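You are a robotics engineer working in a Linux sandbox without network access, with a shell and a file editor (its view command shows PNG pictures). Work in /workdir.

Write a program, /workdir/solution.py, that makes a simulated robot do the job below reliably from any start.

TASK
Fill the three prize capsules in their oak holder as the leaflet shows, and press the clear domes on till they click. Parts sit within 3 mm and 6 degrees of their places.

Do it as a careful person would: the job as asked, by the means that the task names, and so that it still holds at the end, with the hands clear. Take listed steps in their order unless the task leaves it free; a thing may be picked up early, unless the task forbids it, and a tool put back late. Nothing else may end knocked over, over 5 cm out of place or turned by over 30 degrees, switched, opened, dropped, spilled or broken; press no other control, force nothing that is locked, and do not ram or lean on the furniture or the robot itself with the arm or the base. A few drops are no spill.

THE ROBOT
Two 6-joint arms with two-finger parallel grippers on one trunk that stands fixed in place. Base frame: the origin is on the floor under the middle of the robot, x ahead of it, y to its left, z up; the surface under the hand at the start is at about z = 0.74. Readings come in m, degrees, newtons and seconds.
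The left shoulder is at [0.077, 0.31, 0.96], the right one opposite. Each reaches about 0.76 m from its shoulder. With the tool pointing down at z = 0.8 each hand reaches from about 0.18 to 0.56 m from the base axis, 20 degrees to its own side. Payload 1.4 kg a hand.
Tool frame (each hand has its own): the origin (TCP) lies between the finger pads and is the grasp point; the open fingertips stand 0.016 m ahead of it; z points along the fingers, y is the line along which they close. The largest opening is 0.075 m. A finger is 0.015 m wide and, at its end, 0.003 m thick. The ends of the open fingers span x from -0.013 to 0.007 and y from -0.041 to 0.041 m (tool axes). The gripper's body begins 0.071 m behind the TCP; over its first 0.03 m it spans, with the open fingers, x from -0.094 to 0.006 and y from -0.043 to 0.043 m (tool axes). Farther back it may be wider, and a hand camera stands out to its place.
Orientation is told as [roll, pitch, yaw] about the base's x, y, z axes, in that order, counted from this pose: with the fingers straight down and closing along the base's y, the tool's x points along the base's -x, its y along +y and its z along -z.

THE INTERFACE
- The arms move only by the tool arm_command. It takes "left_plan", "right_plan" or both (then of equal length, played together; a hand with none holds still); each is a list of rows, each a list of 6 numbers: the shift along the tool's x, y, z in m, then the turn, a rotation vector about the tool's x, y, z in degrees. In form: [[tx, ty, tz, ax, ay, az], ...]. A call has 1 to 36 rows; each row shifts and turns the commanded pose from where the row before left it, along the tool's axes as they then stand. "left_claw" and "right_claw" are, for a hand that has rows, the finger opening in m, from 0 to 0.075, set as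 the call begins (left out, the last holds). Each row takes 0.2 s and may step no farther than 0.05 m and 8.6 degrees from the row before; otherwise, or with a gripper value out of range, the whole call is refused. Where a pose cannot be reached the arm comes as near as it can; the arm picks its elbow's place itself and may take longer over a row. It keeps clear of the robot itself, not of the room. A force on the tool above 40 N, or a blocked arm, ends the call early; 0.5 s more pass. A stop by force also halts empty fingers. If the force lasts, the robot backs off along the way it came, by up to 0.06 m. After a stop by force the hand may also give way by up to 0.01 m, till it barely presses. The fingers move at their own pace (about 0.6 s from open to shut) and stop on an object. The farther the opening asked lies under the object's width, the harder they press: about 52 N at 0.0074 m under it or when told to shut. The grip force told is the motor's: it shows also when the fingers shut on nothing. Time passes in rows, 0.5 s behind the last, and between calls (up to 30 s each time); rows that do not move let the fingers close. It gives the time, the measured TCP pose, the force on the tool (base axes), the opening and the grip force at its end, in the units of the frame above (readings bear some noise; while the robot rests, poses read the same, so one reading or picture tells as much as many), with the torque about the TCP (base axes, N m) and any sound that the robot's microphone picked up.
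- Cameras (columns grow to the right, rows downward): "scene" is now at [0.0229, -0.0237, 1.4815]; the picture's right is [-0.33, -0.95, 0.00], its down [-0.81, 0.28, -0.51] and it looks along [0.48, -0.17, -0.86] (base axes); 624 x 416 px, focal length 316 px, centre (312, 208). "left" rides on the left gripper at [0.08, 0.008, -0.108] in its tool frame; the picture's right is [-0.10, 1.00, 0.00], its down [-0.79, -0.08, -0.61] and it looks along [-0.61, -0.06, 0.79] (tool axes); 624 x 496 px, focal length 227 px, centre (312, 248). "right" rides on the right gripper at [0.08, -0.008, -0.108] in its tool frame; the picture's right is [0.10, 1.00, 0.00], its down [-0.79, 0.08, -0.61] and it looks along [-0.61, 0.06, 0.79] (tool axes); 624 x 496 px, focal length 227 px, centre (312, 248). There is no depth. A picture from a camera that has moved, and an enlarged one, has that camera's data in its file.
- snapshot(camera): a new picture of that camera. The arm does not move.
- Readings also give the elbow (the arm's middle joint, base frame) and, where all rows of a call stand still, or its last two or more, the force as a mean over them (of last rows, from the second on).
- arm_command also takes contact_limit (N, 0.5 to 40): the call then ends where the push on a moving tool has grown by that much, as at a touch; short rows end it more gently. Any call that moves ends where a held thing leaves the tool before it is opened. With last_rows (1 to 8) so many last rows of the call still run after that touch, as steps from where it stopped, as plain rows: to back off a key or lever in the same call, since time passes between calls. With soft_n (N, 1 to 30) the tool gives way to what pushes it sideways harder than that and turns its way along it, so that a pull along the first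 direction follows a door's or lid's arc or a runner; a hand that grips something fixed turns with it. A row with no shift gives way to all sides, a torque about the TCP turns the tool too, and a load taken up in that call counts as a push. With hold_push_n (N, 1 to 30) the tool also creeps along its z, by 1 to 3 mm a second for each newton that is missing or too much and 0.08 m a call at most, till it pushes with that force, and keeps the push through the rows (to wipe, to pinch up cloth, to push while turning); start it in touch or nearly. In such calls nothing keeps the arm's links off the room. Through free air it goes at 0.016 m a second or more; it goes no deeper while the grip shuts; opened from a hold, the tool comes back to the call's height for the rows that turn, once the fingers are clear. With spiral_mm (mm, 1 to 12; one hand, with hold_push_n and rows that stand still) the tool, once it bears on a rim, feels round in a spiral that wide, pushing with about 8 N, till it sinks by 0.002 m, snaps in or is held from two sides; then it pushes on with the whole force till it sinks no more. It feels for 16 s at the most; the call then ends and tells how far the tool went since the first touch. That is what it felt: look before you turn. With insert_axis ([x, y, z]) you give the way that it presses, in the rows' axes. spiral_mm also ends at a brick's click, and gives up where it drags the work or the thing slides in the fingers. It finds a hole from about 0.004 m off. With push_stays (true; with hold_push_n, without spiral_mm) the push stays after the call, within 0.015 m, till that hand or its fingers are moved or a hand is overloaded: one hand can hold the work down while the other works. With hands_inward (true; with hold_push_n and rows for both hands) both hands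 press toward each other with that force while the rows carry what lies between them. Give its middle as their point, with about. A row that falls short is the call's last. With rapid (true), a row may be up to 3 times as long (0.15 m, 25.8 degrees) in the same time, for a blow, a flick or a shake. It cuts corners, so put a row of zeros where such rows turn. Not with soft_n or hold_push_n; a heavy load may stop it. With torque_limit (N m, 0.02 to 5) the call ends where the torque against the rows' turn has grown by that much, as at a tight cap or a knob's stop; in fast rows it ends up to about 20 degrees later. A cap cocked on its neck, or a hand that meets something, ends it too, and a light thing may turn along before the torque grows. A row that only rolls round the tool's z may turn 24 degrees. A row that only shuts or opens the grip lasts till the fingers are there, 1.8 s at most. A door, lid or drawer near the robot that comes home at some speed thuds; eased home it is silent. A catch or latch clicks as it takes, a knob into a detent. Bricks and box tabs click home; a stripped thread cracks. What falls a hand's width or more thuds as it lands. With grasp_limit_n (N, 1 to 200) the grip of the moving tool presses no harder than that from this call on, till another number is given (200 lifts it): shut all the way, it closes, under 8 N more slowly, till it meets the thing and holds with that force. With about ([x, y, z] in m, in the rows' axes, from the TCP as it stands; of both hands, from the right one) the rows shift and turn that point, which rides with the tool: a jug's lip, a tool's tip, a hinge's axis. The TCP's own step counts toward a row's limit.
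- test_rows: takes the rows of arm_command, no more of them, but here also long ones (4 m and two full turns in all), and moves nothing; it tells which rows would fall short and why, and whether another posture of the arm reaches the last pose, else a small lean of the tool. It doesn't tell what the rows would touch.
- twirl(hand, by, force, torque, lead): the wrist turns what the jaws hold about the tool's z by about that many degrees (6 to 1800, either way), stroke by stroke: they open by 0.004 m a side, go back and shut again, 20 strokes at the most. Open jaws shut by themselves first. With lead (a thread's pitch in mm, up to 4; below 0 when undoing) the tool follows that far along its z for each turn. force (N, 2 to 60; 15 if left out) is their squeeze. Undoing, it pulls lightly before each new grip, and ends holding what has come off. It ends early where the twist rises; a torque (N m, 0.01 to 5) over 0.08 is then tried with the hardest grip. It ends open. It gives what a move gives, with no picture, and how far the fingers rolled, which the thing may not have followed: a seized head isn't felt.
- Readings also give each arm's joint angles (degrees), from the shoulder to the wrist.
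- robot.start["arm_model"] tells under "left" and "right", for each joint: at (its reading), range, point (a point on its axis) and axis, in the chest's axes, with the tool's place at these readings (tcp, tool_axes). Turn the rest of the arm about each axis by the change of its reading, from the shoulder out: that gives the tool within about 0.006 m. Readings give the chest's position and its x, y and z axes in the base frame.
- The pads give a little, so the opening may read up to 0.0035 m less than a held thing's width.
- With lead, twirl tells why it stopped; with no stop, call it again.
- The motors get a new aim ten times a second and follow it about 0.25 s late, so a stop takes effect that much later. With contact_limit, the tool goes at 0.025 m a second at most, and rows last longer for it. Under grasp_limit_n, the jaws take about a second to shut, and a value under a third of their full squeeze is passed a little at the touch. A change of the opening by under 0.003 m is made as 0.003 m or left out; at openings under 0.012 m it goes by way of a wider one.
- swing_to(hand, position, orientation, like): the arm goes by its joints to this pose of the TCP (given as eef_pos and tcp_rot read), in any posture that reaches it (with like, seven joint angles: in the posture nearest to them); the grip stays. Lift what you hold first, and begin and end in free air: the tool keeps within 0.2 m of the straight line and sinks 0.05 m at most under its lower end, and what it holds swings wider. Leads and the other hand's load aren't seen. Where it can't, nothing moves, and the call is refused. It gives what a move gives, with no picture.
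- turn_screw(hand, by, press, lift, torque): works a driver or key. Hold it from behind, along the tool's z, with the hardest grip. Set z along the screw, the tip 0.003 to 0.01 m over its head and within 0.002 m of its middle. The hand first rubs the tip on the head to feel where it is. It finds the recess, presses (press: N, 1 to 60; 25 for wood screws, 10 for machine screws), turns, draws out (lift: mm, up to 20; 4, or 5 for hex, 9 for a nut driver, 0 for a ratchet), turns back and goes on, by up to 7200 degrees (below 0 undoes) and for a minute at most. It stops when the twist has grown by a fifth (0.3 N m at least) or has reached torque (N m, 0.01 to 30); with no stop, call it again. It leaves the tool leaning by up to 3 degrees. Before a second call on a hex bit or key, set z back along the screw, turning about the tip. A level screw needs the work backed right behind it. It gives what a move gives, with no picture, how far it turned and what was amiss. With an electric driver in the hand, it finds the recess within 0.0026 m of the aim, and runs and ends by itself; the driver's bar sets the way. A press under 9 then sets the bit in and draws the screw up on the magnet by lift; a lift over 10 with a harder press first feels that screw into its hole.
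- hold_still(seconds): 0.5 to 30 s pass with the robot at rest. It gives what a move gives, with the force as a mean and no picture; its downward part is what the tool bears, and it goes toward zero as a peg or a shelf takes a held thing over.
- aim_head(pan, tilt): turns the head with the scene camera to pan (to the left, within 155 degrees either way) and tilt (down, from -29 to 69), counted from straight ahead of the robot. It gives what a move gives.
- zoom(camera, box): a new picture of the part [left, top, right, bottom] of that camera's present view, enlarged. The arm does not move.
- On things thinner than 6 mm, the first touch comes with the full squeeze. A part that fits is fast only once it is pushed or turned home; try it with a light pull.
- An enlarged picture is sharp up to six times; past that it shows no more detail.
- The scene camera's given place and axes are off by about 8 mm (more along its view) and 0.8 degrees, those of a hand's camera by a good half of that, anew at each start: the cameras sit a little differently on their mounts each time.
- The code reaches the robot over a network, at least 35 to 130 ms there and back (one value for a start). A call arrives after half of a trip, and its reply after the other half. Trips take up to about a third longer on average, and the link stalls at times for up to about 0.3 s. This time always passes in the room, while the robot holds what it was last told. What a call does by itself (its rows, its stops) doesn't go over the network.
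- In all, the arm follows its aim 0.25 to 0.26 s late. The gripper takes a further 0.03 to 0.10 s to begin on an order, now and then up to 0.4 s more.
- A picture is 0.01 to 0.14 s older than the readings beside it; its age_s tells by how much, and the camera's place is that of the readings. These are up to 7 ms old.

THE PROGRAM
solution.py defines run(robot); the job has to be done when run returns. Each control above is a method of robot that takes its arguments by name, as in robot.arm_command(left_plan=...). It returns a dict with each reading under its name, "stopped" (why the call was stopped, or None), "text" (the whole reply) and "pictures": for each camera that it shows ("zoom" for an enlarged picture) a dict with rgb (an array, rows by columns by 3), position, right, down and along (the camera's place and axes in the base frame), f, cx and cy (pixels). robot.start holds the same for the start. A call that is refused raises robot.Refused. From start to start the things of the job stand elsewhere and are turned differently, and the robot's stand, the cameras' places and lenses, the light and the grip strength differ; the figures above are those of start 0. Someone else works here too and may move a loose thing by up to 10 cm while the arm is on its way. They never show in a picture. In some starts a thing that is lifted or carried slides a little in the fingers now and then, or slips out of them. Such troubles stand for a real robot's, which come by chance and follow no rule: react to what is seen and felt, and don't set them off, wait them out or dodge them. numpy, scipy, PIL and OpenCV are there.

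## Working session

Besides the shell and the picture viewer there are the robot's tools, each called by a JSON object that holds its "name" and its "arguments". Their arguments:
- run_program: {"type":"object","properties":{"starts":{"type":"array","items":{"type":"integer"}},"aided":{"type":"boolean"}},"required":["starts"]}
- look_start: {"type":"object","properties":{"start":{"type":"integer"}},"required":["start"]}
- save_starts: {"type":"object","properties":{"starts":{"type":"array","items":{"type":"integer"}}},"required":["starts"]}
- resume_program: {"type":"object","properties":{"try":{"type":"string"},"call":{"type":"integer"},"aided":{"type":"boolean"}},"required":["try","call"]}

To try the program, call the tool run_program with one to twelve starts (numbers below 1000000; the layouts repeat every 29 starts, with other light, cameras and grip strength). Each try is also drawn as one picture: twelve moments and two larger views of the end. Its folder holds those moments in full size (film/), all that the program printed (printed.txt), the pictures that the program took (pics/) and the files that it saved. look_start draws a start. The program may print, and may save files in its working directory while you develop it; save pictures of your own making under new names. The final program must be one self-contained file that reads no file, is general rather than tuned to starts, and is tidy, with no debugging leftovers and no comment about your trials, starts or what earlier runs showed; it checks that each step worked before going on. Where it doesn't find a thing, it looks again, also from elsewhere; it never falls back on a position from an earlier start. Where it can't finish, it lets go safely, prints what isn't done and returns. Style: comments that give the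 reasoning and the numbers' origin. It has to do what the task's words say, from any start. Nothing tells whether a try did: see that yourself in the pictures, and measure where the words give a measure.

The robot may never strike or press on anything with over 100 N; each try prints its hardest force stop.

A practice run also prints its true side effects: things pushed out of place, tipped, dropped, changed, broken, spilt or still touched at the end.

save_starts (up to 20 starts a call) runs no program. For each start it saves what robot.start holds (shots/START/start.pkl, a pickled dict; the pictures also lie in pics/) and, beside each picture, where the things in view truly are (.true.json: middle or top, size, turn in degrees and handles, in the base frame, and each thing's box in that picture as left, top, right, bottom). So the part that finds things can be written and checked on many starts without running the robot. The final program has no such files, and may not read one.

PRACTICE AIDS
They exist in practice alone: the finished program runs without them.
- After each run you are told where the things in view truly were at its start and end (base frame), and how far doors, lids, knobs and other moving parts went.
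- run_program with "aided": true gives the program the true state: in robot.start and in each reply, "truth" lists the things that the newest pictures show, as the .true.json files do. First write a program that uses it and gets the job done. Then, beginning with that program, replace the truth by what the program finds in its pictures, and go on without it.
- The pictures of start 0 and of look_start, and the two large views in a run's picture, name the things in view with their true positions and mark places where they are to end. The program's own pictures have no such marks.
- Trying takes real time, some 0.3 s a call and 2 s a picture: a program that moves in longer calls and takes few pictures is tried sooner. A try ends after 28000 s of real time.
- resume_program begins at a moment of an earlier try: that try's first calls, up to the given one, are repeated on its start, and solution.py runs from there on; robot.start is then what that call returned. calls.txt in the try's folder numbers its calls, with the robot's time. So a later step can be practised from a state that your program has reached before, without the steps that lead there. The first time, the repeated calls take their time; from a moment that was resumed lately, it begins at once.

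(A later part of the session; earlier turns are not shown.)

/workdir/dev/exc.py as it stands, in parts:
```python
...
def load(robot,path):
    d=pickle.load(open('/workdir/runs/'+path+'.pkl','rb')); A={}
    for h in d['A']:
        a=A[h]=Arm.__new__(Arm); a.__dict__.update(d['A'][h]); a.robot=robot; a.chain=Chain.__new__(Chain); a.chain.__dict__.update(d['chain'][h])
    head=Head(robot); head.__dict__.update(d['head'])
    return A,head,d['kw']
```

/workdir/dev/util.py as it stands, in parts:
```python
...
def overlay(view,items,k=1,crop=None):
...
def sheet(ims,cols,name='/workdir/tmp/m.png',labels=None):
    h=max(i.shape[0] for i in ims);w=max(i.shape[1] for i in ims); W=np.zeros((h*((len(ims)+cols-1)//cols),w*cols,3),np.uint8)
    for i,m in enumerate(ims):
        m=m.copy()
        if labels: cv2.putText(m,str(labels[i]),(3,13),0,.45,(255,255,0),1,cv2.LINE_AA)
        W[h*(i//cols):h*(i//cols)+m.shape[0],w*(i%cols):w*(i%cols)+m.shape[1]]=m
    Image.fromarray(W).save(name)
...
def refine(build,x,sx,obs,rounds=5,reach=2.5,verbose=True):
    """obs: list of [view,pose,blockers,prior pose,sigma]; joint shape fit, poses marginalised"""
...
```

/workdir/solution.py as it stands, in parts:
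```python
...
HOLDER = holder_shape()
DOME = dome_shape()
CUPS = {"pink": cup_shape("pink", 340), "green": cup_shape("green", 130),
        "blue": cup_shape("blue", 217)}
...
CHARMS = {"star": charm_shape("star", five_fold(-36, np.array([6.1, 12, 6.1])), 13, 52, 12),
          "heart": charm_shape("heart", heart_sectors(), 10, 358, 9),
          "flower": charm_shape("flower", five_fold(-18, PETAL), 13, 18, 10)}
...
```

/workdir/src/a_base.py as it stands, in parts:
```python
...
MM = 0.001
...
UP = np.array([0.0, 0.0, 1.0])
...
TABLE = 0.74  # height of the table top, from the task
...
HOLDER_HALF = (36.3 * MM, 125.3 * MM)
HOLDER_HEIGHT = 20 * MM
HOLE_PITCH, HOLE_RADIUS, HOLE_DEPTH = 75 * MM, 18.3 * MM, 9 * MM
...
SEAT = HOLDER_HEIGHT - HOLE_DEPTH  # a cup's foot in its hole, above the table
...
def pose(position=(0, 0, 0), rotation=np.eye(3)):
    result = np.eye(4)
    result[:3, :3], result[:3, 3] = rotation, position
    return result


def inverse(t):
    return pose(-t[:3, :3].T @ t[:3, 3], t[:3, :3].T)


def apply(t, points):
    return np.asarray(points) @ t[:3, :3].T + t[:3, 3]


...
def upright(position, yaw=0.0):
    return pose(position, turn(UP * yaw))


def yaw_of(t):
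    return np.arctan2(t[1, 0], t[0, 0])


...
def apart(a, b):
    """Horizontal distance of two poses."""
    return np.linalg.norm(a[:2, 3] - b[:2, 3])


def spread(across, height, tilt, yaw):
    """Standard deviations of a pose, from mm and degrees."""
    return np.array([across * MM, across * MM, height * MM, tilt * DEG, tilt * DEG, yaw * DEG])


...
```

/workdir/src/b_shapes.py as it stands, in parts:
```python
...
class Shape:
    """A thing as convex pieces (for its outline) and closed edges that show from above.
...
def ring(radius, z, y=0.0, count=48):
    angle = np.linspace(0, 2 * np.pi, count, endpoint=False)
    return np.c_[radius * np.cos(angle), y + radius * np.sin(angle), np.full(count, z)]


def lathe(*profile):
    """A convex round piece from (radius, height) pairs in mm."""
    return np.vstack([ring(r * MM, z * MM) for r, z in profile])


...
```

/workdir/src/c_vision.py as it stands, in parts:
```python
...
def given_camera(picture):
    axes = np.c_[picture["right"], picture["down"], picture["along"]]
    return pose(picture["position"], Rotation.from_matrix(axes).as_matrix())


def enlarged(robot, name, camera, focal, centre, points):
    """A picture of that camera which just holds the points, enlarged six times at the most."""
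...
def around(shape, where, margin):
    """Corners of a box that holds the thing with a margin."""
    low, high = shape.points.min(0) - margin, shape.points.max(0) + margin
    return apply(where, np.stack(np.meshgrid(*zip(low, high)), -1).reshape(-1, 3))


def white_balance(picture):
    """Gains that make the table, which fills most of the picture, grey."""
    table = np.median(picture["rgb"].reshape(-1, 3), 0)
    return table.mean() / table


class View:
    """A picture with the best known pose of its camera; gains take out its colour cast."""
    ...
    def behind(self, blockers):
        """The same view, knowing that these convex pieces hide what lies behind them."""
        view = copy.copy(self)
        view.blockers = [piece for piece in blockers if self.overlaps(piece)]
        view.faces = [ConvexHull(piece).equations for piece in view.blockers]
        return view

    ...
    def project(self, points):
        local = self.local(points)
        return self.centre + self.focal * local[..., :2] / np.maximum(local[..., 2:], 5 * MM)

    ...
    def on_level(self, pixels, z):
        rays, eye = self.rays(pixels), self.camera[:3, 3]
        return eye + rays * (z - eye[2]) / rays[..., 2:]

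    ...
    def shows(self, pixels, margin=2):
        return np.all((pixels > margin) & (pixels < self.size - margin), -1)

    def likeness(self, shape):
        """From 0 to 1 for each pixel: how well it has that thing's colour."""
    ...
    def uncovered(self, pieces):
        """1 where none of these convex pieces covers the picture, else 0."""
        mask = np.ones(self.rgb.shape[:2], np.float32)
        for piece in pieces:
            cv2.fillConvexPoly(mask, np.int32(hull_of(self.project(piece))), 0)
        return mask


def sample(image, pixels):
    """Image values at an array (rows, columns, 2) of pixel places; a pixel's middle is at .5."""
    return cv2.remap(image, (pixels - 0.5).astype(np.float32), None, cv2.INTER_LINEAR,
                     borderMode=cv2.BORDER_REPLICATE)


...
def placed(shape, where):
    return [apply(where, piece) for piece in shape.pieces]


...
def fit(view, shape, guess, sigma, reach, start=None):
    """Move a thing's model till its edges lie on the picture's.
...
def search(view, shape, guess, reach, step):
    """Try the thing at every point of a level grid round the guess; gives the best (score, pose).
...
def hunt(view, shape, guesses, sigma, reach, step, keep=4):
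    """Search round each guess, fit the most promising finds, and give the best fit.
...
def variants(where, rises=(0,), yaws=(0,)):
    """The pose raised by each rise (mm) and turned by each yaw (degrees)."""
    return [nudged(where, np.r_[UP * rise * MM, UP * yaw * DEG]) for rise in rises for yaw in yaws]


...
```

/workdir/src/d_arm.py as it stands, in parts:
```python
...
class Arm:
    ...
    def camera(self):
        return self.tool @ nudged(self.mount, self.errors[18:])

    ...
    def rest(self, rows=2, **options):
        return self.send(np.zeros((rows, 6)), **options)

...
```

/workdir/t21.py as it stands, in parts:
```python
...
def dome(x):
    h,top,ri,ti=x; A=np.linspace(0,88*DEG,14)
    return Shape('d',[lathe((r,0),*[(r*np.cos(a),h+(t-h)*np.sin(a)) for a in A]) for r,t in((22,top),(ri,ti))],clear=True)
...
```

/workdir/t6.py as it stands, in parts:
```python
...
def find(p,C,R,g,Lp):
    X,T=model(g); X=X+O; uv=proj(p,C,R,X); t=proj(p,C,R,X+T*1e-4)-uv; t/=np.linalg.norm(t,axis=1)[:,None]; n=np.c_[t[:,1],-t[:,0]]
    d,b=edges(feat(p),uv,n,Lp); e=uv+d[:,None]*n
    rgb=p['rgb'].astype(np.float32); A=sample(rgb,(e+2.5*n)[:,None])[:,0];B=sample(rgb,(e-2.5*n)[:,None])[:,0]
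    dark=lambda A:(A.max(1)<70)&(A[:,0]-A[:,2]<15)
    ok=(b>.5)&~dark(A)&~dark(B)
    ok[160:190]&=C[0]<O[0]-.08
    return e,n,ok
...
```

```bash
cd /workdir && cat > src/e_table.py <<'EOF'
# ---------------------------------------------------------------- the table

Thing = namedtuple("Thing", "shape where")


def over_holder(holder, point):
    return np.all(np.abs(apply(inverse(holder), point)[:2]) < HOLDER_HALF)


def seats(holder):
    """The poses of the three cups in their holes, from left to right."""
    return [holder @ pose([0, k * HOLE_PITCH, SEAT]) for k in (1, 0, -1)]


def resting(view, pixel, shape, holder):
    """Where a thing may stand whose middle shows at this pixel: in a hole, on the holder or off it."""
    places = []
    for level in (HOLDER_HEIGHT, 0):
        point = view.on_level(pixel, TABLE + level + shape.height / 2) - UP * shape.height / 2
        if over_holder(holder, point) == bool(level):
            places.append(upright(point))
    point = view.on_level(pixel, TABLE + SEAT + shape.height / 2) - UP * shape.height / 2
    return places + [upright(point) for seat in seats(holder) if apart(seat, pose(point)) < 12 * MM]


def find_coloured(view, shape, holder):
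    """The places where a patch of this thing's colour and size has its outline too: (score, pose)."""
    mask = cv2.morphologyEx(np.uint8(view.likeness(shape) > 0.5), cv2.MORPH_CLOSE, np.ones((3, 3)))
    _, _, stats, middles = cv2.connectedComponentsWithStats(mask)
    yaws = np.arange(0, 360 / shape.folds, 18) if shape in CHARMS.values() else (0,)
    finds = []
    for area, middle in zip(stats[1:, cv2.CC_STAT_AREA], middles[1:] + 0.5):
        size = area / (np.pi * (shape.radius * view.scale(view.on_level(middle, TABLE))) ** 2)
        if 0.12 < size < 2:
            tried = [search(view, shape.seated if shape in CUPS.values() and place[2, 3] > TABLE + MM else shape,
                            guess, 8 * MM, 1 * MM)
                     for place in resting(view, middle, shape, holder) for guess in variants(place, yaws=yaws)]
            finds += sorted(tried, key=lambda find: -find[0])[:1]
    return sorted(finds, key=lambda find: -find[0])


def find_clear(view, shape, corners):
    """The places on the table between these corners where edges run like this thing's."""
    block = 30 * MM  # within so much, the outline's perspective hardly changes
    xs, ys = (np.arange(low + block, high + block, 2 * block) for low, high in zip(*corners))
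    finds = [search(view, shape, upright([x, y, TABLE]), block, 2 * MM) for x in xs for y in ys]
    finds = [search(view, shape, where, 3 * MM, 1 * MM) for score, where in finds if score > 0.3]
    kept = []
    for score, where in sorted(finds, key=lambda find: -find[0]):
        if all(apart(where, other) > shape.radius for _, other in kept):
            kept.append((score, where))
    return kept


def chroma_within(view, shape, where):
    return np.median(view.chroma[view.uncovered(placed(shape, where)) == 0])


def bare_table(view):
    """Mask of the table top: the largest smooth grey area, with the shadows that lie on it."""
    grey = cv2.GaussianBlur(view.tone.mean(2), (0, 0), 0.7)
    plain = view.chroma < 0.2
    smooth = plain & (np.hypot(*np.gradient(grey)) < 0.22)
    _, labels, stats, _ = cv2.connectedComponentsWithStats(np.uint8(smooth), connectivity=4)
    table = labels == 1 + stats[1:, cv2.CC_STAT_AREA].argmax()
    usual = cv2.blur(grey * table, (61, 61)) / (cv2.blur(np.float32(table), (61, 61)) + 1e-3)
    shadows = plain & (grey < usual)
    return cv2.morphologyEx(np.uint8(table | shadows), cv2.MORPH_CLOSE, np.ones((7, 7)))


class Room:
    """What stands on the table: the holder, the known things and a height map of all the rest."""

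    CELL, CORNER, CELLS = 4 * MM, np.array([0.0, -0.8]), (225, 400)
    LEVELS = np.array([3, 8, 15, 25, 40, 60, 80, 110, 150, 200]) * MM

    def __init__(self, view, holder, things):
        self.holder, self.things = holder, things
        known = placed(HOLDER, holder) + [piece for thing in things for piece in placed(*thing)]
        clutter = (1 - bare_table(view)) * cv2.erode(view.uncovered(known), np.ones((7, 7)))
        clutter = cv2.morphologyEx(clutter, cv2.MORPH_OPEN, np.ones((5, 5)))
        # One picture gives no heights, but nothing floats: a column can only be filled as far up
        # as it is all clutter in the picture.
        cells = self.CORNER + self.CELL * np.stack(np.indices(self.CELLS), -1)
        filled, self.distances = np.ones(self.CELLS, bool), []
        for level in self.LEVELS[:-1]:
            pixels = view.project(np.dstack([cells, np.full(self.CELLS, TABLE + level)]))
            filled &= (sample(clutter, pixels) > 0.5) & (view.shows(pixels) | bool(self.distances))
            self.distances.append(np.minimum(cv2.distanceTransform(np.uint8(~filled), cv2.DIST_L2, 5), 1e3) * self.CELL)

    def having(self, things):
        room = copy.copy(self)
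        room.things = things
        return room

    def without(self, where):
        """The room less what stands right at that place."""
        return self.having([thing for thing in self.things if apart(thing.where, where) > 10 * MM])

    def pieces(self):
        return placed(HOLDER, self.holder) + [piece for thing in self.things for piece in placed(*thing)]

    def clearance(self, points):
        """How far each point is from the nearest thing (below 0: inside one)."""
        def distance(beside, above):
            return np.hypot(np.maximum(beside, 0), np.maximum(above, 0)) + np.minimum(np.maximum(beside, above), 0)

        height = points[..., 2] - TABLE
        beyond = np.abs(apply(inverse(self.holder), points)[..., :2]) - HOLDER_HALF
        nearest = distance(distance(beyond[..., 0], beyond[..., 1]), height - HOLDER_HEIGHT)
        for shape, where in self.things:
            beside = np.linalg.norm(points[..., :2] - where[:2, 3], axis=-1) - shape.radius
            nearest = np.minimum(nearest, distance(beside, points[..., 2] - where[2, 3] - shape.height))
        cell = np.clip(np.int32((points[..., :2] - self.CORNER) / self.CELL + 0.5), 0, np.array(self.CELLS) - 1)
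        for beside, top in zip(self.distances, self.LEVELS[1:]):
            nearest = np.minimum(nearest, distance(beside[cell[..., 0], cell[..., 1]], height - top))
        return nearest


class Head:
    """The head camera. The holder, level on the table, fixes its pose and so the world's frame."""

    def __init__(self, robot):
        self.robot, self.holder = robot, None

    def aim(self, pan, tilt):
        """Turn the head and find the holder from there; gives whether it was found."""
        self.robot.aim_head(pan=pan, tilt=tilt)
        self.robot.hold_still(seconds=0.5)
        wide = self.robot.snapshot(camera="scene")["pictures"]["scene"]
        self.camera, self.lens = given_camera(wide), (wide["f"], np.array([wide["cx"], wide["cy"]]))
        view = View(wide, self.camera)
        guesses = [guess for y in (-0.15, 0.15)
                   for guess in variants(upright([0.46, y, TABLE]), yaws=range(-40, 41, 4))]
        rough = max((search(view, HOLDER, guess, 0.15, 5 * MM) for guess in guesses), key=lambda f: f[0])[1]
        picture = self.picture(around(HOLDER, rough, 50 * MM))
        self.gains = white_balance(picture)
        found = hunt(View(picture, self.camera), HOLDER, variants(rough, (-16, -8, 0, 8, 16), (-2, 0, 2)),
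                     spread(20, 12, 0.8, 3), 12 * MM, 2 * MM)
        if found.support < 0.6:
            return False
        if self.holder is None:
            self.holder = upright([*found.where[:2, 3], TABLE], yaw_of(found.where))
        self.camera = self.holder @ inverse(found.where) @ self.camera
        return True

    def picture(self, points):
        return enlarged(self.robot, "scene", self.camera, *self.lens, points)

    def look(self, points):
        return View(self.picture(points), self.camera, self.gains)

    def panorama(self, near, far, columns):
        """The table from x = near to far, put together from enlarged pictures side by side."""
        shots, half = [], (far - near) / 2
        width = 3.05 * half  # of the table in one picture, less what the next shares with it
        for y in width * (np.arange(columns) - (columns - 1) / 2):
            middle = apply(inverse(self.camera), [near + half, y, TABLE])
            shots.append(self.picture(np.array([[near, 0, TABLE], [far, 0, TABLE]])))
        return View(stitched(shots), self.camera, self.gains)


def stitched(pictures):
    """Pictures of one camera, from left to right, as one; each is exposed like its neighbour."""
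    first = pictures[0]
    focal, (rows, columns) = first["f"], first["rgb"].shape[:2]
    whole = np.zeros((rows, int(first["cx"] - pictures[-1]["cx"] * focal / pictures[-1]["f"]) + columns - 1, 3), np.float32)
    for picture in pictures:
        scale = focal / picture["f"]
        shift = np.array([first["cx"], first["cy"]]) - scale * np.array([picture["cx"], picture["cy"]]) + (scale - 1) / 2
        tile = cv2.warpAffine(np.float32(picture["rgb"]), np.c_[scale * np.eye(2), shift], whole.shape[1::-1],
                              flags=cv2.INTER_CUBIC, borderMode=cv2.BORDER_REPLICATE)
        left = max(int(shift[0]) + 2, 0) * (picture is not first)
        if left:
            tile *= np.median(whole[:, left:left + 4], (0, 1)) / np.median(tile[:, left:left + 4], (0, 1))
        whole[:, left:] = tile[:, left:]
    return dict(first, rgb=np.maximum(whole, 0))


EOF
cat > t30.py <<'EOF'
exec(open('dev/util.py').read())
TC=pickle.load(open('tmp/scenetrue.pkl','rb')); ims=[]
for s in range(29,41):
    L=pickle.load(open(f'runs/008_start{s}/log.pkl','rb')); H,C,G,T=TC[s]; t0=time.time()
    v=View(stitched(L['tiles']),C,G); vb=v.behind(placed(HOLDER,H)); things=[]; out=[]
    def err(w,key): 
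        c=[np.linalg.norm(np.array(t['centre'][:2])-w[:2,3]) for t in T if key in t['name']]; return round(min(c)*1000) if c else -1
    for sh in [*CUPS.values(),*CHARMS.values()]:
        f=find_coloured(vb,sh,H); things.append(Thing(sh,f[0][1])); out.append(f"{sh.name[:5]} {f[0][0]:.2f}/{err(f[0][1],sh.name.split()[-1])}"+(f" ({f[1][0]:.2f})" if len(f)>1 else ''))
    t1=time.time()
    D=[(sc,w) for sc,w in find_clear(vb,DOME,((.22,-.55),(.72,.55))) if chroma_within(v,DOME,w)<.2]; t2=time.time()
    Tb=[(sc,w) for sc,w in find_clear(vb,TUBE,((.22,-.55),(.72,.65))) if chroma_within(v,TUBE,w)<.2]
    things+=[Thing(DOME,w) for _,w in D[:3]]+[Thing(TUBE,Tb[0][1])]; t3=time.time()
    R=Room(v,H,things); t4=time.time()
    print(s,' | '.join(out)); print('    domes',[f"{sc:.2f}/{err(w,'dome')}" for sc,w in D[:6]],'tube',[f"{sc:.2f}/{err(w,'tube')}" for sc,w in Tb[:3]],np.diff([t0,t1,t2,t3,t4]))
    known=R.pieces(); cl=(1-bare_table(v))*cv2.erode(v.uncovered(known),np.ones((7,7))); cl=cv2.morphologyEx(cl,cv2.MORPH_OPEN,np.ones((5,5)))
    im=overlay(v,things); im[cl>0]=im[cl>0]//2+np.uint8([127,0,0]); ims.append(cv2.resize(im,None,fx=.55,fy=.55,interpolation=cv2.INTER_AREA))
sheet(ims,3)
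EOF
python3 t30.py
```

```text
29 pink  0.89/1 (0.34) | green 0.90/1 (0.65) | blue  0.85/1 | star 0.68/2 | heart 0.83/0 (0.68) | flowe 0.69/3 (0.67)
    domes ['0.81/5', '0.75/7', '0.74/645', '0.69/1', '0.60/84', '0.57/560'] tube ['0.59/586', '0.53/2', '0.45/711'] [0.45 1.36 1.22 0.08]
30 pink  0.92/1 (0.27) | green 0.90/1 (0.65) | blue  0.92/1 | star 0.65/2 | heart 0.89/1 (0.79) | flowe 0.53/1 (0.45)
    domes ['0.88/0', '0.87/0', '0.87/1', '0.75/475', '0.60/219', '0.41/163'] tube ['0.59/2', '0.52/520', '0.49/431'] [0.57 1.36 1.22 0.07]
31 pink  0.92/1 (0.35) | green 0.94/1 (0.68) | blue  0.85/2 | star 0.61/2 | heart 0.84/2 (0.66) | flowe 0.75/2 (0.49)
    domes ['0.73/508', '0.73/4', '0.72/6', '0.69/3', '0.58/250', '0.52/387'] tube ['0.57/459', '0.55/668', '0.55/1'] [0.5  1.42 1.21 0.07]
32 pink  0.86/0 (0.29) | green 0.95/1 (0.69) | blue  0.88/1 | star 0.55/5 | heart 0.81/2 (0.67) | flowe 0.69/3 (0.66)
    domes ['0.83/0', '0.80/1', '0.79/1', '0.71/370', '0.52/292', '0.44/222'] tube ['0.57/205', '0.56/337', '0.54/952'] [0.57 1.42 1.22 0.07]
33 pink  0.91/1 (0.22) | green 0.94/0 (0.62) | blue  0.90/1 | star 0.53/2 | heart 0.86/1 (0.77) | flowe 0.50/1 (0.45)
    domes ['0.80/1', '0.74/2', '0.72/539', '0.72/1', '0.49/430', '0.41/283'] tube ['0.52/3', '0.49/234', '0.47/662'] [0.58 1.43 1.23 0.07]
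34 pink  0.84/0 (0.26) | green 0.90/1 (0.33) | blue  0.89/2 | star 0.54/0 | heart 0.85/1 (0.38) | flowe 0.60/648 (0.56)
    domes ['0.78/1', '0.74/1', '0.73/372', '0.72/1', '0.59/284', '0.59/217'] tube ['0.55/2', '0.53/339', '0.46/583'] [0.43 1.39 1.16 0.07]
35 pink  0.92/0 (0.24) | green 0.95/1 (0.69) | blue  0.87/1 | star 0.55/1 | heart 0.87/2 (0.83) | flowe 0.61/3 (0.46)
    domes ['0.74/1', '0.71/2', '0.69/666', '0.63/2', '0.52/589', '0.48/577'] tube ['0.60/232', '0.53/2', '0.47/703'] [0.52 1.37 1.17 0.07]
36 pink  0.89/3 (0.27) | green 0.94/4 (0.69) | blue  0.83/2 | star 0.52/9 | heart 0.75/2 (0.68) | flowe 0.71/5 (0.57)
    domes ['0.80/579', '0.75/6', '0.75/5', '0.73/7', '0.59/112', '0.51/407'] tube ['0.56/3', '0.47/730', '0.45/524'] [0.55 1.35 1.2  0.07]
37 pink  0.86/1 (0.20) | green 0.93/1 (0.65) | blue  0.89/1 | star 0.61/1 | heart 0.83/1 (0.58) | flowe 0.77/0 (0.66)
    domes ['0.87/502', '0.82/0', '0.80/1', '0.79/2', '0.60/314', '0.55/389'] tube ['0.64/2', '0.51/526', '0.49/604'] [0.44 1.35 1.18 0.07]
38 pink  0.91/0 (0.21) | green 0.92/0 (0.70) | blue  0.85/1 | star 0.63/1 | heart 0.76/1 (0.60) | flowe 0.71/1 (0.64)
    domes ['0.81/2', '0.80/398', '0.78/3', '0.71/2', '0.48/317', '0.44/124'] tube ['0.55/1', '0.51/363', '0.49/225'] [0.49 1.35 1.15 0.07]
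39 pink  0.90/1 (0.21) | green 0.93/1 (0.68) | blue  0.93/1 | star 0.74/0 | heart 0.86/2 (0.66) | flowe 0.68/0 (0.67)
    domes ['0.75/3', '0.72/4', '0.69/626', '0.68/4', '0.66/371', '0.65/482'] tube ['0.61/2', '0.53/636', '0.49/570'] [0.47 1.42 1.19 0.07]
40 pink  0.94/0 (0.32) | green 0.89/2 (0.46) | blue  0.88/1 | star 0.68/1 | heart 0.90/1 (0.76) | flowe 0.58/527 (0.57)
    domes ['0.85/0', '0.81/2', '0.73/276', '0.73/2', '0.49/197', '0.44/175'] tube ['0.50/543', '0.49/3', '0.49/228'] [0.55 1.37 1.2  0.07]
```

View /workdir/tmp/m.png

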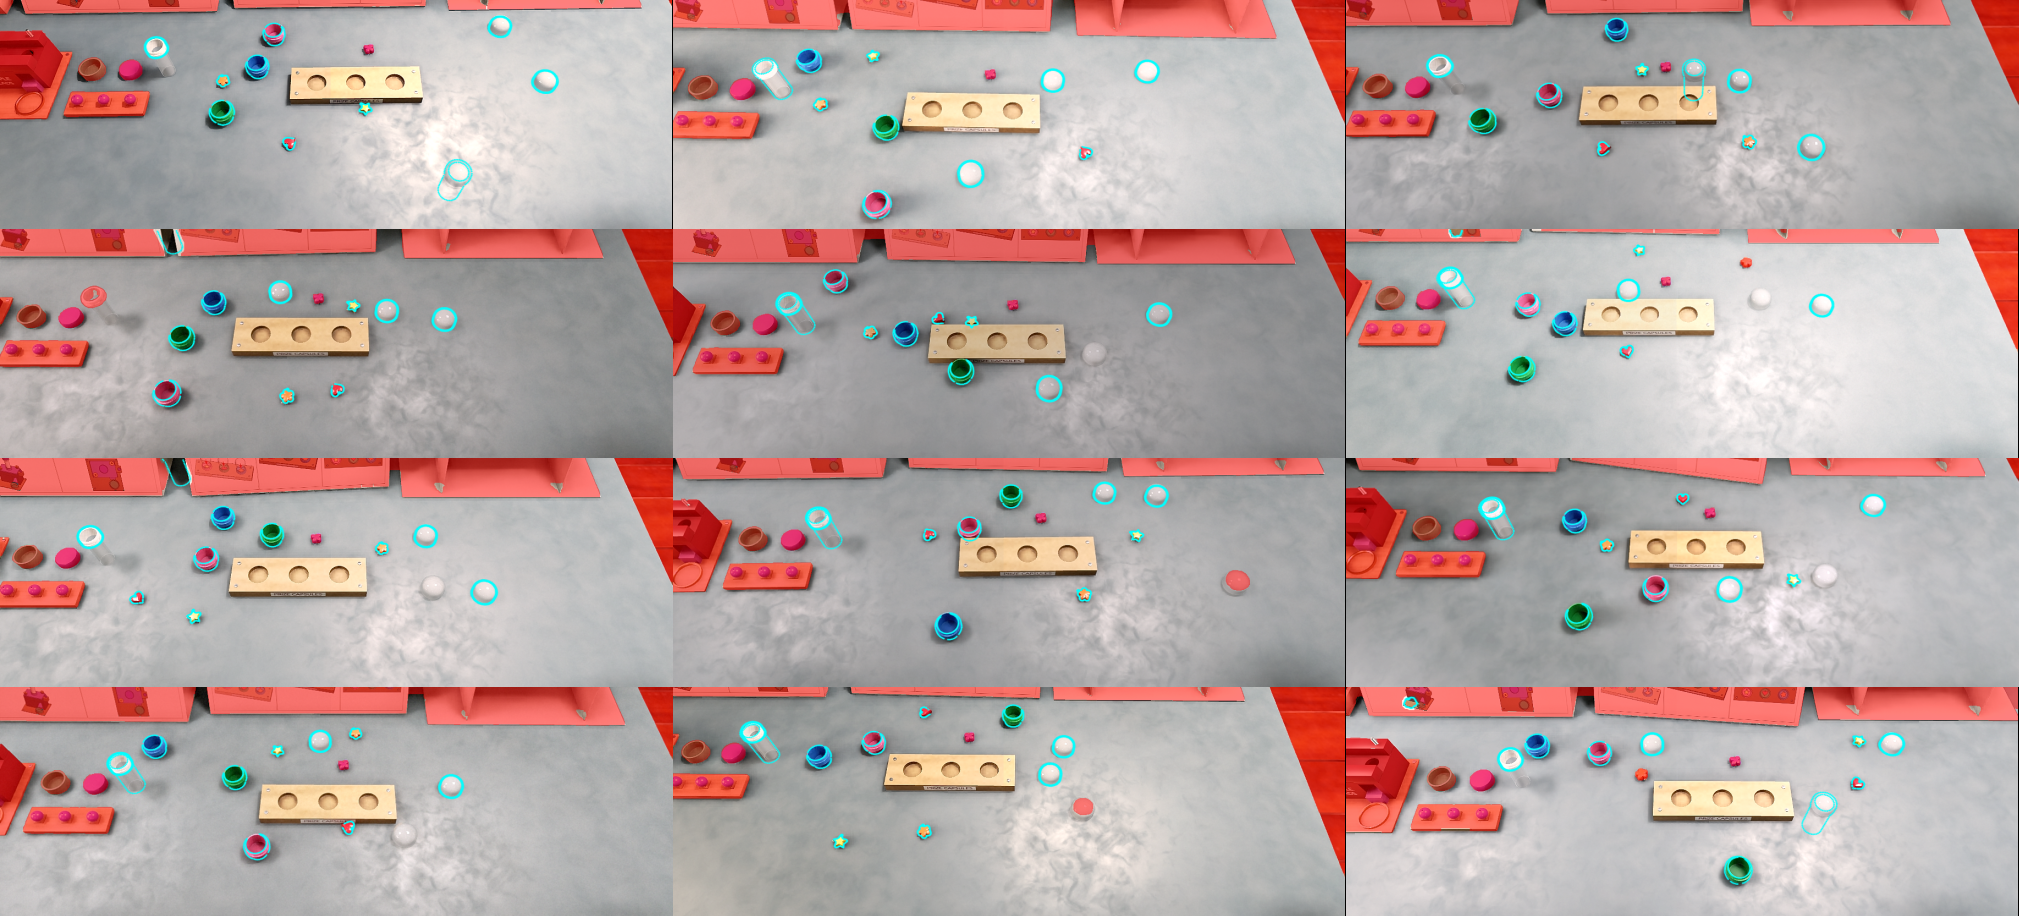

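```bash
cd /workdir && cat > t31.py <<'EOF'
exec(open('dev/util.py').read())
TC=pickle.load(open('tmp/scenetrue.pkl','rb')); ims=[]; obs=[]
def tube(x): return Shape("tube",[lathe((x[0],0),(x[0],x[1])),lathe((x[2],x[1]),(x[2],x[3])),lathe((x[4],x[3]),(x[4],82))],[ring(x[5]*MM,82*MM)])
for s in range(29,41):
    L=pickle.load(open(f'runs/008_start{s}/log.pkl','rb')); H,C,G,T=TC[s]
    v=View(stitched(L['tiles']),C,G); t=[t for t in T if 'tube' in t['name']][0]; w=upright([*t['centre'][:2],TABLE])
    obs.append([v,w,[],w,spread(1.5,.3,.1,.1)])
    if s<33:
        c=v.project(w[:3,3]+UP*.04); ims.append(cv2.resize(cv2.getRectSubPix(np.clip((v.rgb-60)*1.3,0,255).astype(np.uint8),(100,100),(float(c[0]),float(c[1]))),None,fx=4,fy=4,interpolation=cv2.INTER_CUBIC))
x=refine(tube,[15,70,20,76,17,15],[3,5,1,3,2,2],obs,rounds=6,reach=3)
for o in obs[:4]: ims.append(overlay(o[0],[(tube(x),o[1])],4,(o[1][:3,3]+UP*.04,400)))
sheet(ims,4)
EOF
python3 t31.py
```

```text
0 [14.45 70.6  20.12 75.8  17.18 15.  ] sup 0.69 rms 0.434
1 [14.14 70.66 20.14 75.75 17.21 15.  ] sup 0.743 rms 0.38
2 [14.02 70.64 20.15 75.71 17.2  14.99] sup 0.765 rms 0.352
3 [13.96 70.63 20.15 75.68 17.2  14.98] sup 0.766 rms 0.352
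4 [13.94 70.63 20.16 75.62 17.19 14.98] sup 0.769 rms 0.354
5 [13.92 70.63 20.16 75.59 17.19 14.97] sup 0.766 rms 0.358
sd [0.06 0.36 0.11 0.46 0.11 0.06] sups [0.83 0.75 0.81 0.81 0.86 0.64 0.85 0.43 0.78 0.78 0.8  0.85]
```

View /workdir/tmp/m.png

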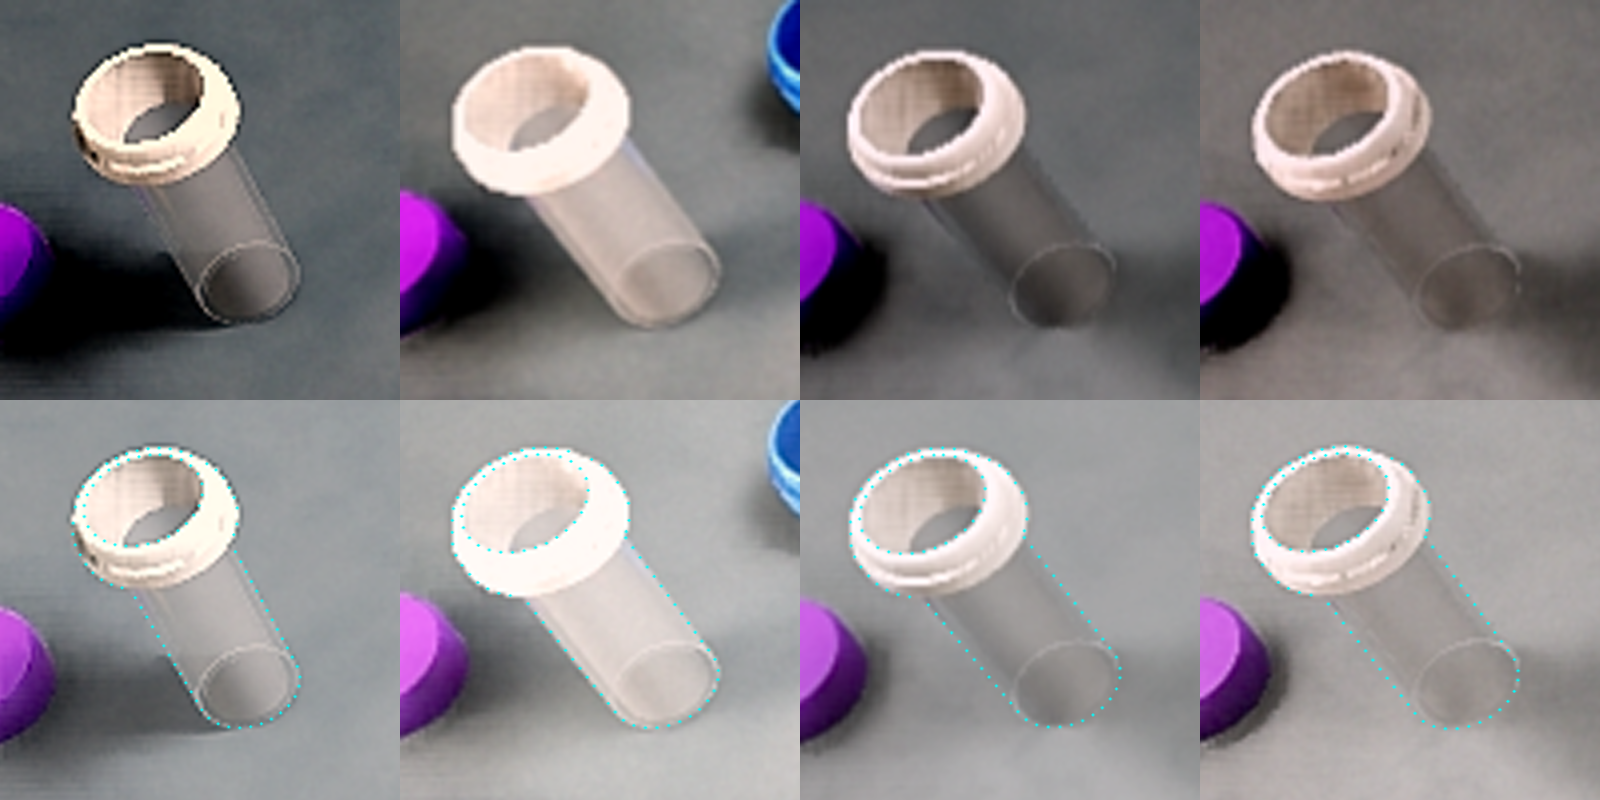

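```bash
cd /workdir && python3 - <<'EOF'
p='src/b_shapes.py'; s=open(p).read()
a=s.index('TUBE = '); b=s.index('CUPS = ')
s=s[:a]+'''# The dispenser's clear tube is no part of the job, but it is tall and its collar looks like a dome.
TUBE = Shape("tube", [lathe((14, 0), (14, 70.6)), lathe((20.1, 70.6), (20.1, 75.6)), lathe((17.2, 75.6), (17.2, 82))],
             [ring(15 * MM, 82 * MM)])
'''+s[b:]
open(p,'w').write(s)
EOF
cat > t30.py <<'EOF'
exec(open('dev/util.py').read())
TC=pickle.load(open('tmp/scenetrue.pkl','rb')); ims=[]
for s in range(29,41):
    L=pickle.load(open(f'runs/008_start{s}/log.pkl','rb')); H,C,G,T=TC[s]; t0=time.time()
    v=View(stitched(L['tiles']),C,G); vb=v.behind(placed(HOLDER,H)); things=[]; out=[]
    ground=np.float32(np.maximum(bare_table(v),1-v.uncovered(placed(HOLDER,H))))
    def on(sh,w): return sample(ground,v.project(apply(w,ring(sh.radius+.012,sh.height/2)))[None]).mean()
    def who(w):
        t=min(T,key=lambda t:np.linalg.norm(np.array(t['centre'][:2])-w[:2,3])); return t['name'].split()[1][:4] if np.linalg.norm(np.array(t['centre'][:2])-w[:2,3])<.015 else '?'
    for sh in [CUPS['green'],*CHARMS.values()]:
        f=find_coloured(vb,sh,H); out.append(sh.name[:5]+' '+' '.join(f"{sc:.2f}/{who(w)}/{on(sh,w):.1f}/h{np.median((v.hue[v.uncovered(placed(sh,w))==0]+60)%360-60):.0f}" for sc,w in f[:2]))
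    D=[(sc,w) for sc,w in find_clear(vb,DOME,((.22,-.55),(.72,.55))) if chroma_within(v,DOME,w)<.2 and on(DOME,w)>.6]
    o=[]
    for sc,w in D[:6]:
        g=upright(v.on_level(v.project(w[:3,3]+UP*.012),TABLE+.076)-UP*.076); ts,tw=search(vb,TUBE,g,.008,.001)
        f=fit(vb,DOME,w,spread(3,.5,.3,.1),.002); f2=fit(vb,TUBE,tw,spread(3,.5,.3,.1),.002)
        o.append(f"{who(w)} {sc:.2f} {f.support:.2f} T {ts:.2f} {f2.support:.2f}")
    print(s,' | '.join(out)); print('     ',' | '.join(o))
EOF
python3 t30.py
```

```text
29 green 0.90/cup/1.0/h131 0.65/cup/0.8/h150 | star 0.68/star/1.0/h44 | heart 0.83/hear/1.0/h-3 0.68/?/0.6/h-10 | flowe 0.69/flow/1.0/h21 0.67/?/0.0/h24
      dome 0.81 0.51 T 0.49 0.44 | dome 0.75 0.46 T 0.41 0.37 | ? 0.74 0.47 T 0.77 0.83 | dome 0.69 0.66 T 0.57 0.43 | ? 0.41 0.46 T 0.27 0.41 | hear 0.38 0.22 T 0.30 0.26
30 green 0.90/cup/1.0/h132 0.65/cup/0.8/h149 | star 0.65/star/1.0/h47 | heart 0.89/hear/1.0/h-2 0.79/?/0.0/h2 | flowe 0.53/flow/1.0/h25 0.45/?/0.0/h26
      dome 0.88 0.63 T 0.51 0.40 | dome 0.87 0.62 T 0.50 0.32 | dome 0.87 0.59 T 0.45 0.19 | ? 0.75 0.36 T 0.89 0.75 | flow 0.38 0.31 T 0.11 0.29 | ? 0.35 0.43 T 0.16 0.38
31 green 0.94/cup/1.0/h128 0.68/cup/0.8/h147 | star 0.61/star/1.0/h50 | heart 0.84/hear/1.0/h-2 0.66/?/0.6/h-10 | flowe 0.75/flow/1.0/h17 0.49/?/0.0/h24
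      ? 0.73 0.39 T 0.77 0.81 | dome 0.73 0.39 T 0.61 0.40 | dome 0.72 0.40 T 0.49 0.39 | dome 0.69 0.49 T 0.60 0.40 | ? 0.52 0.51 T 0.08 0.26 | ? 0.45 0.37 T 0.29 0.28
32 green 0.95/cup/1.0/h125 0.69/cup/0.9/h146 | star 0.55/star/1.0/h48 | heart 0.81/hear/1.0/h-2 0.67/?/0.0/h4 | flowe 0.69/flow/1.0/h19 0.66/?/0.0/h23
      dome 0.83 0.59 T 0.51 0.28 | dome 0.80 0.58 T 0.59 0.32 | dome 0.79 0.59 T 0.43 0.36 | ? 0.71 0.38 T 0.74 0.81 | ? 0.52 0.49 T 0.33 0.33 | ? 0.44 0.41 T 0.22 0.54
33 green 0.94/cup/1.0/h129 0.62/cup/0.8/h149 | star 0.53/star/1.0/h47 | heart 0.86/hear/1.0/h-3 0.77/?/0.0/h0 | flowe 0.50/flow/1.0/h23 0.45/?/0.0/h26
      dome 0.80 0.58 T 0.45 0.18 | dome 0.74 0.61 T 0.44 0.43 | ? 0.72 0.43 T 0.72 0.88 | dome 0.72 0.56 T 0.55 0.40 | flow 0.32 0.20 T 0.28 0.30 | ? 0.31 0.18 T 0.12 0.28
34 green 0.90/cup/1.0/h134 0.33/?/0.8/h151 | star 0.54/star/1.0/h43 | heart 0.85/hear/1.0/h-3 0.38/cup/0.3/h-16 | flowe 0.60/?/0.0/h27 0.56/?/0.1/h27
      dome 0.78 0.45 T 0.55 0.41 | dome 0.74 0.54 T 0.45 0.27 | ? 0.73 0.40 T 0.79 0.65 | dome 0.72 0.48 T 0.52 0.34 | hear 0.42 0.28 T 0.23 0.28 | ? 0.41 0.40 T 0.02 0.19
35 green 0.95/cup/1.0/h130 0.69/cup/0.8/h148 | star 0.55/star/1.0/h46 | heart 0.87/hear/1.0/h-3 0.83/?/0.0/h1 | flowe 0.61/flow/1.0/h23 0.46/?/0.0/h26
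      dome 0.74 0.55 T 0.44 0.38 | dome 0.71 0.45 T 0.43 0.29 | ? 0.69 0.42 T 0.77 0.88 | dome 0.63 0.46 T 0.53 0.38 | ? 0.48 0.44 T 0.33 0.39 | flow 0.40 0.25 T 0.27 0.33
36 green 0.94/cup/1.0/h130 0.69/cup/0.8/h148 | star 0.52/star/1.0/h45 | heart 0.75/hear/1.0/h-3 0.68/?/0.0/h2 | flowe 0.71/flow/1.0/h18 0.57/?/0.0/h24
      ? 0.80 0.50 T 0.76 0.86 | dome 0.75 0.47 T 0.40 0.40 | dome 0.75 0.50 T 0.42 0.28 | dome 0.73 0.49 T 0.47 0.30 | ? 0.42 0.41 T 0.32 0.35 | ? 0.42 0.51 T 0.03 0.25
37 green 0.93/cup/1.0/h130 0.65/cup/0.8/h146 | star 0.61/star/1.0/h45 | heart 0.83/hear/1.0/h-2 0.58/?/0.5/h-9 | flowe 0.77/flow/1.0/h21 0.66/?/0.0/h23
      ? 0.87 0.44 T 0.92 0.77 | dome 0.82 0.62 T 0.42 0.24 | dome 0.80 0.51 T 0.49 0.25 | dome 0.79 0.45 T 0.55 0.39 | hear 0.40 0.23 T 0.17 0.25 | flow 0.38 0.10 T 0.27 0.27
38 green 0.92/cup/1.0/h129 0.70/cup/0.9/h147 | star 0.63/star/1.0/h50 | heart 0.76/hear/1.0/h-2 0.60/?/0.0/h3 | flowe 0.71/flow/1.0/h21 0.64/?/0.0/h25
      dome 0.81 0.60 T 0.48 0.37 | ? 0.80 0.41 T 0.72 0.77 | dome 0.78 0.50 T 0.52 0.33 | dome 0.71 0.57 T 0.49 0.31 | flow 0.44 0.21 T 0.17 0.29 | ? 0.42 0.44 T 0.21 0.28
39 green 0.93/cup/1.0/h128 0.68/cup/0.8/h147 | star 0.74/star/1.0/h50 | heart 0.86/hear/1.0/h-2 0.66/?/0.6/h-10 | flowe 0.68/flow/1.0/h23 0.67/?/0.0/h25
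      dome 0.75 0.53 T 0.46 0.35 | dome 0.72 0.50 T 0.53 0.42 | ? 0.69 0.43 T 0.91 0.81 | dome 0.68 0.48 T 0.55 0.40 | hear 0.49 0.34 T 0.20 0.27 | flow 0.40 0.22 T 0.34 0.20
40 green 0.89/cup/1.0/h127 0.46/cup/0.8/h151 | star 0.68/star/1.0/h44 | heart 0.90/hear/1.0/h-3 0.76/?/0.0/h-4 | flowe 0.58/?/0.0/h24 0.57/flow/1.0/h25
      dome 0.85 0.59 T 0.45 0.37 | dome 0.81 0.63 T 0.44 0.27 | ? 0.73 0.50 T 0.74 0.84 | dome 0.73 0.51 T 0.52 0.36 | flow 0.41 0.16 T 0.28 0.31 | ? 0.38 0.43 T 0.26 0.30
```

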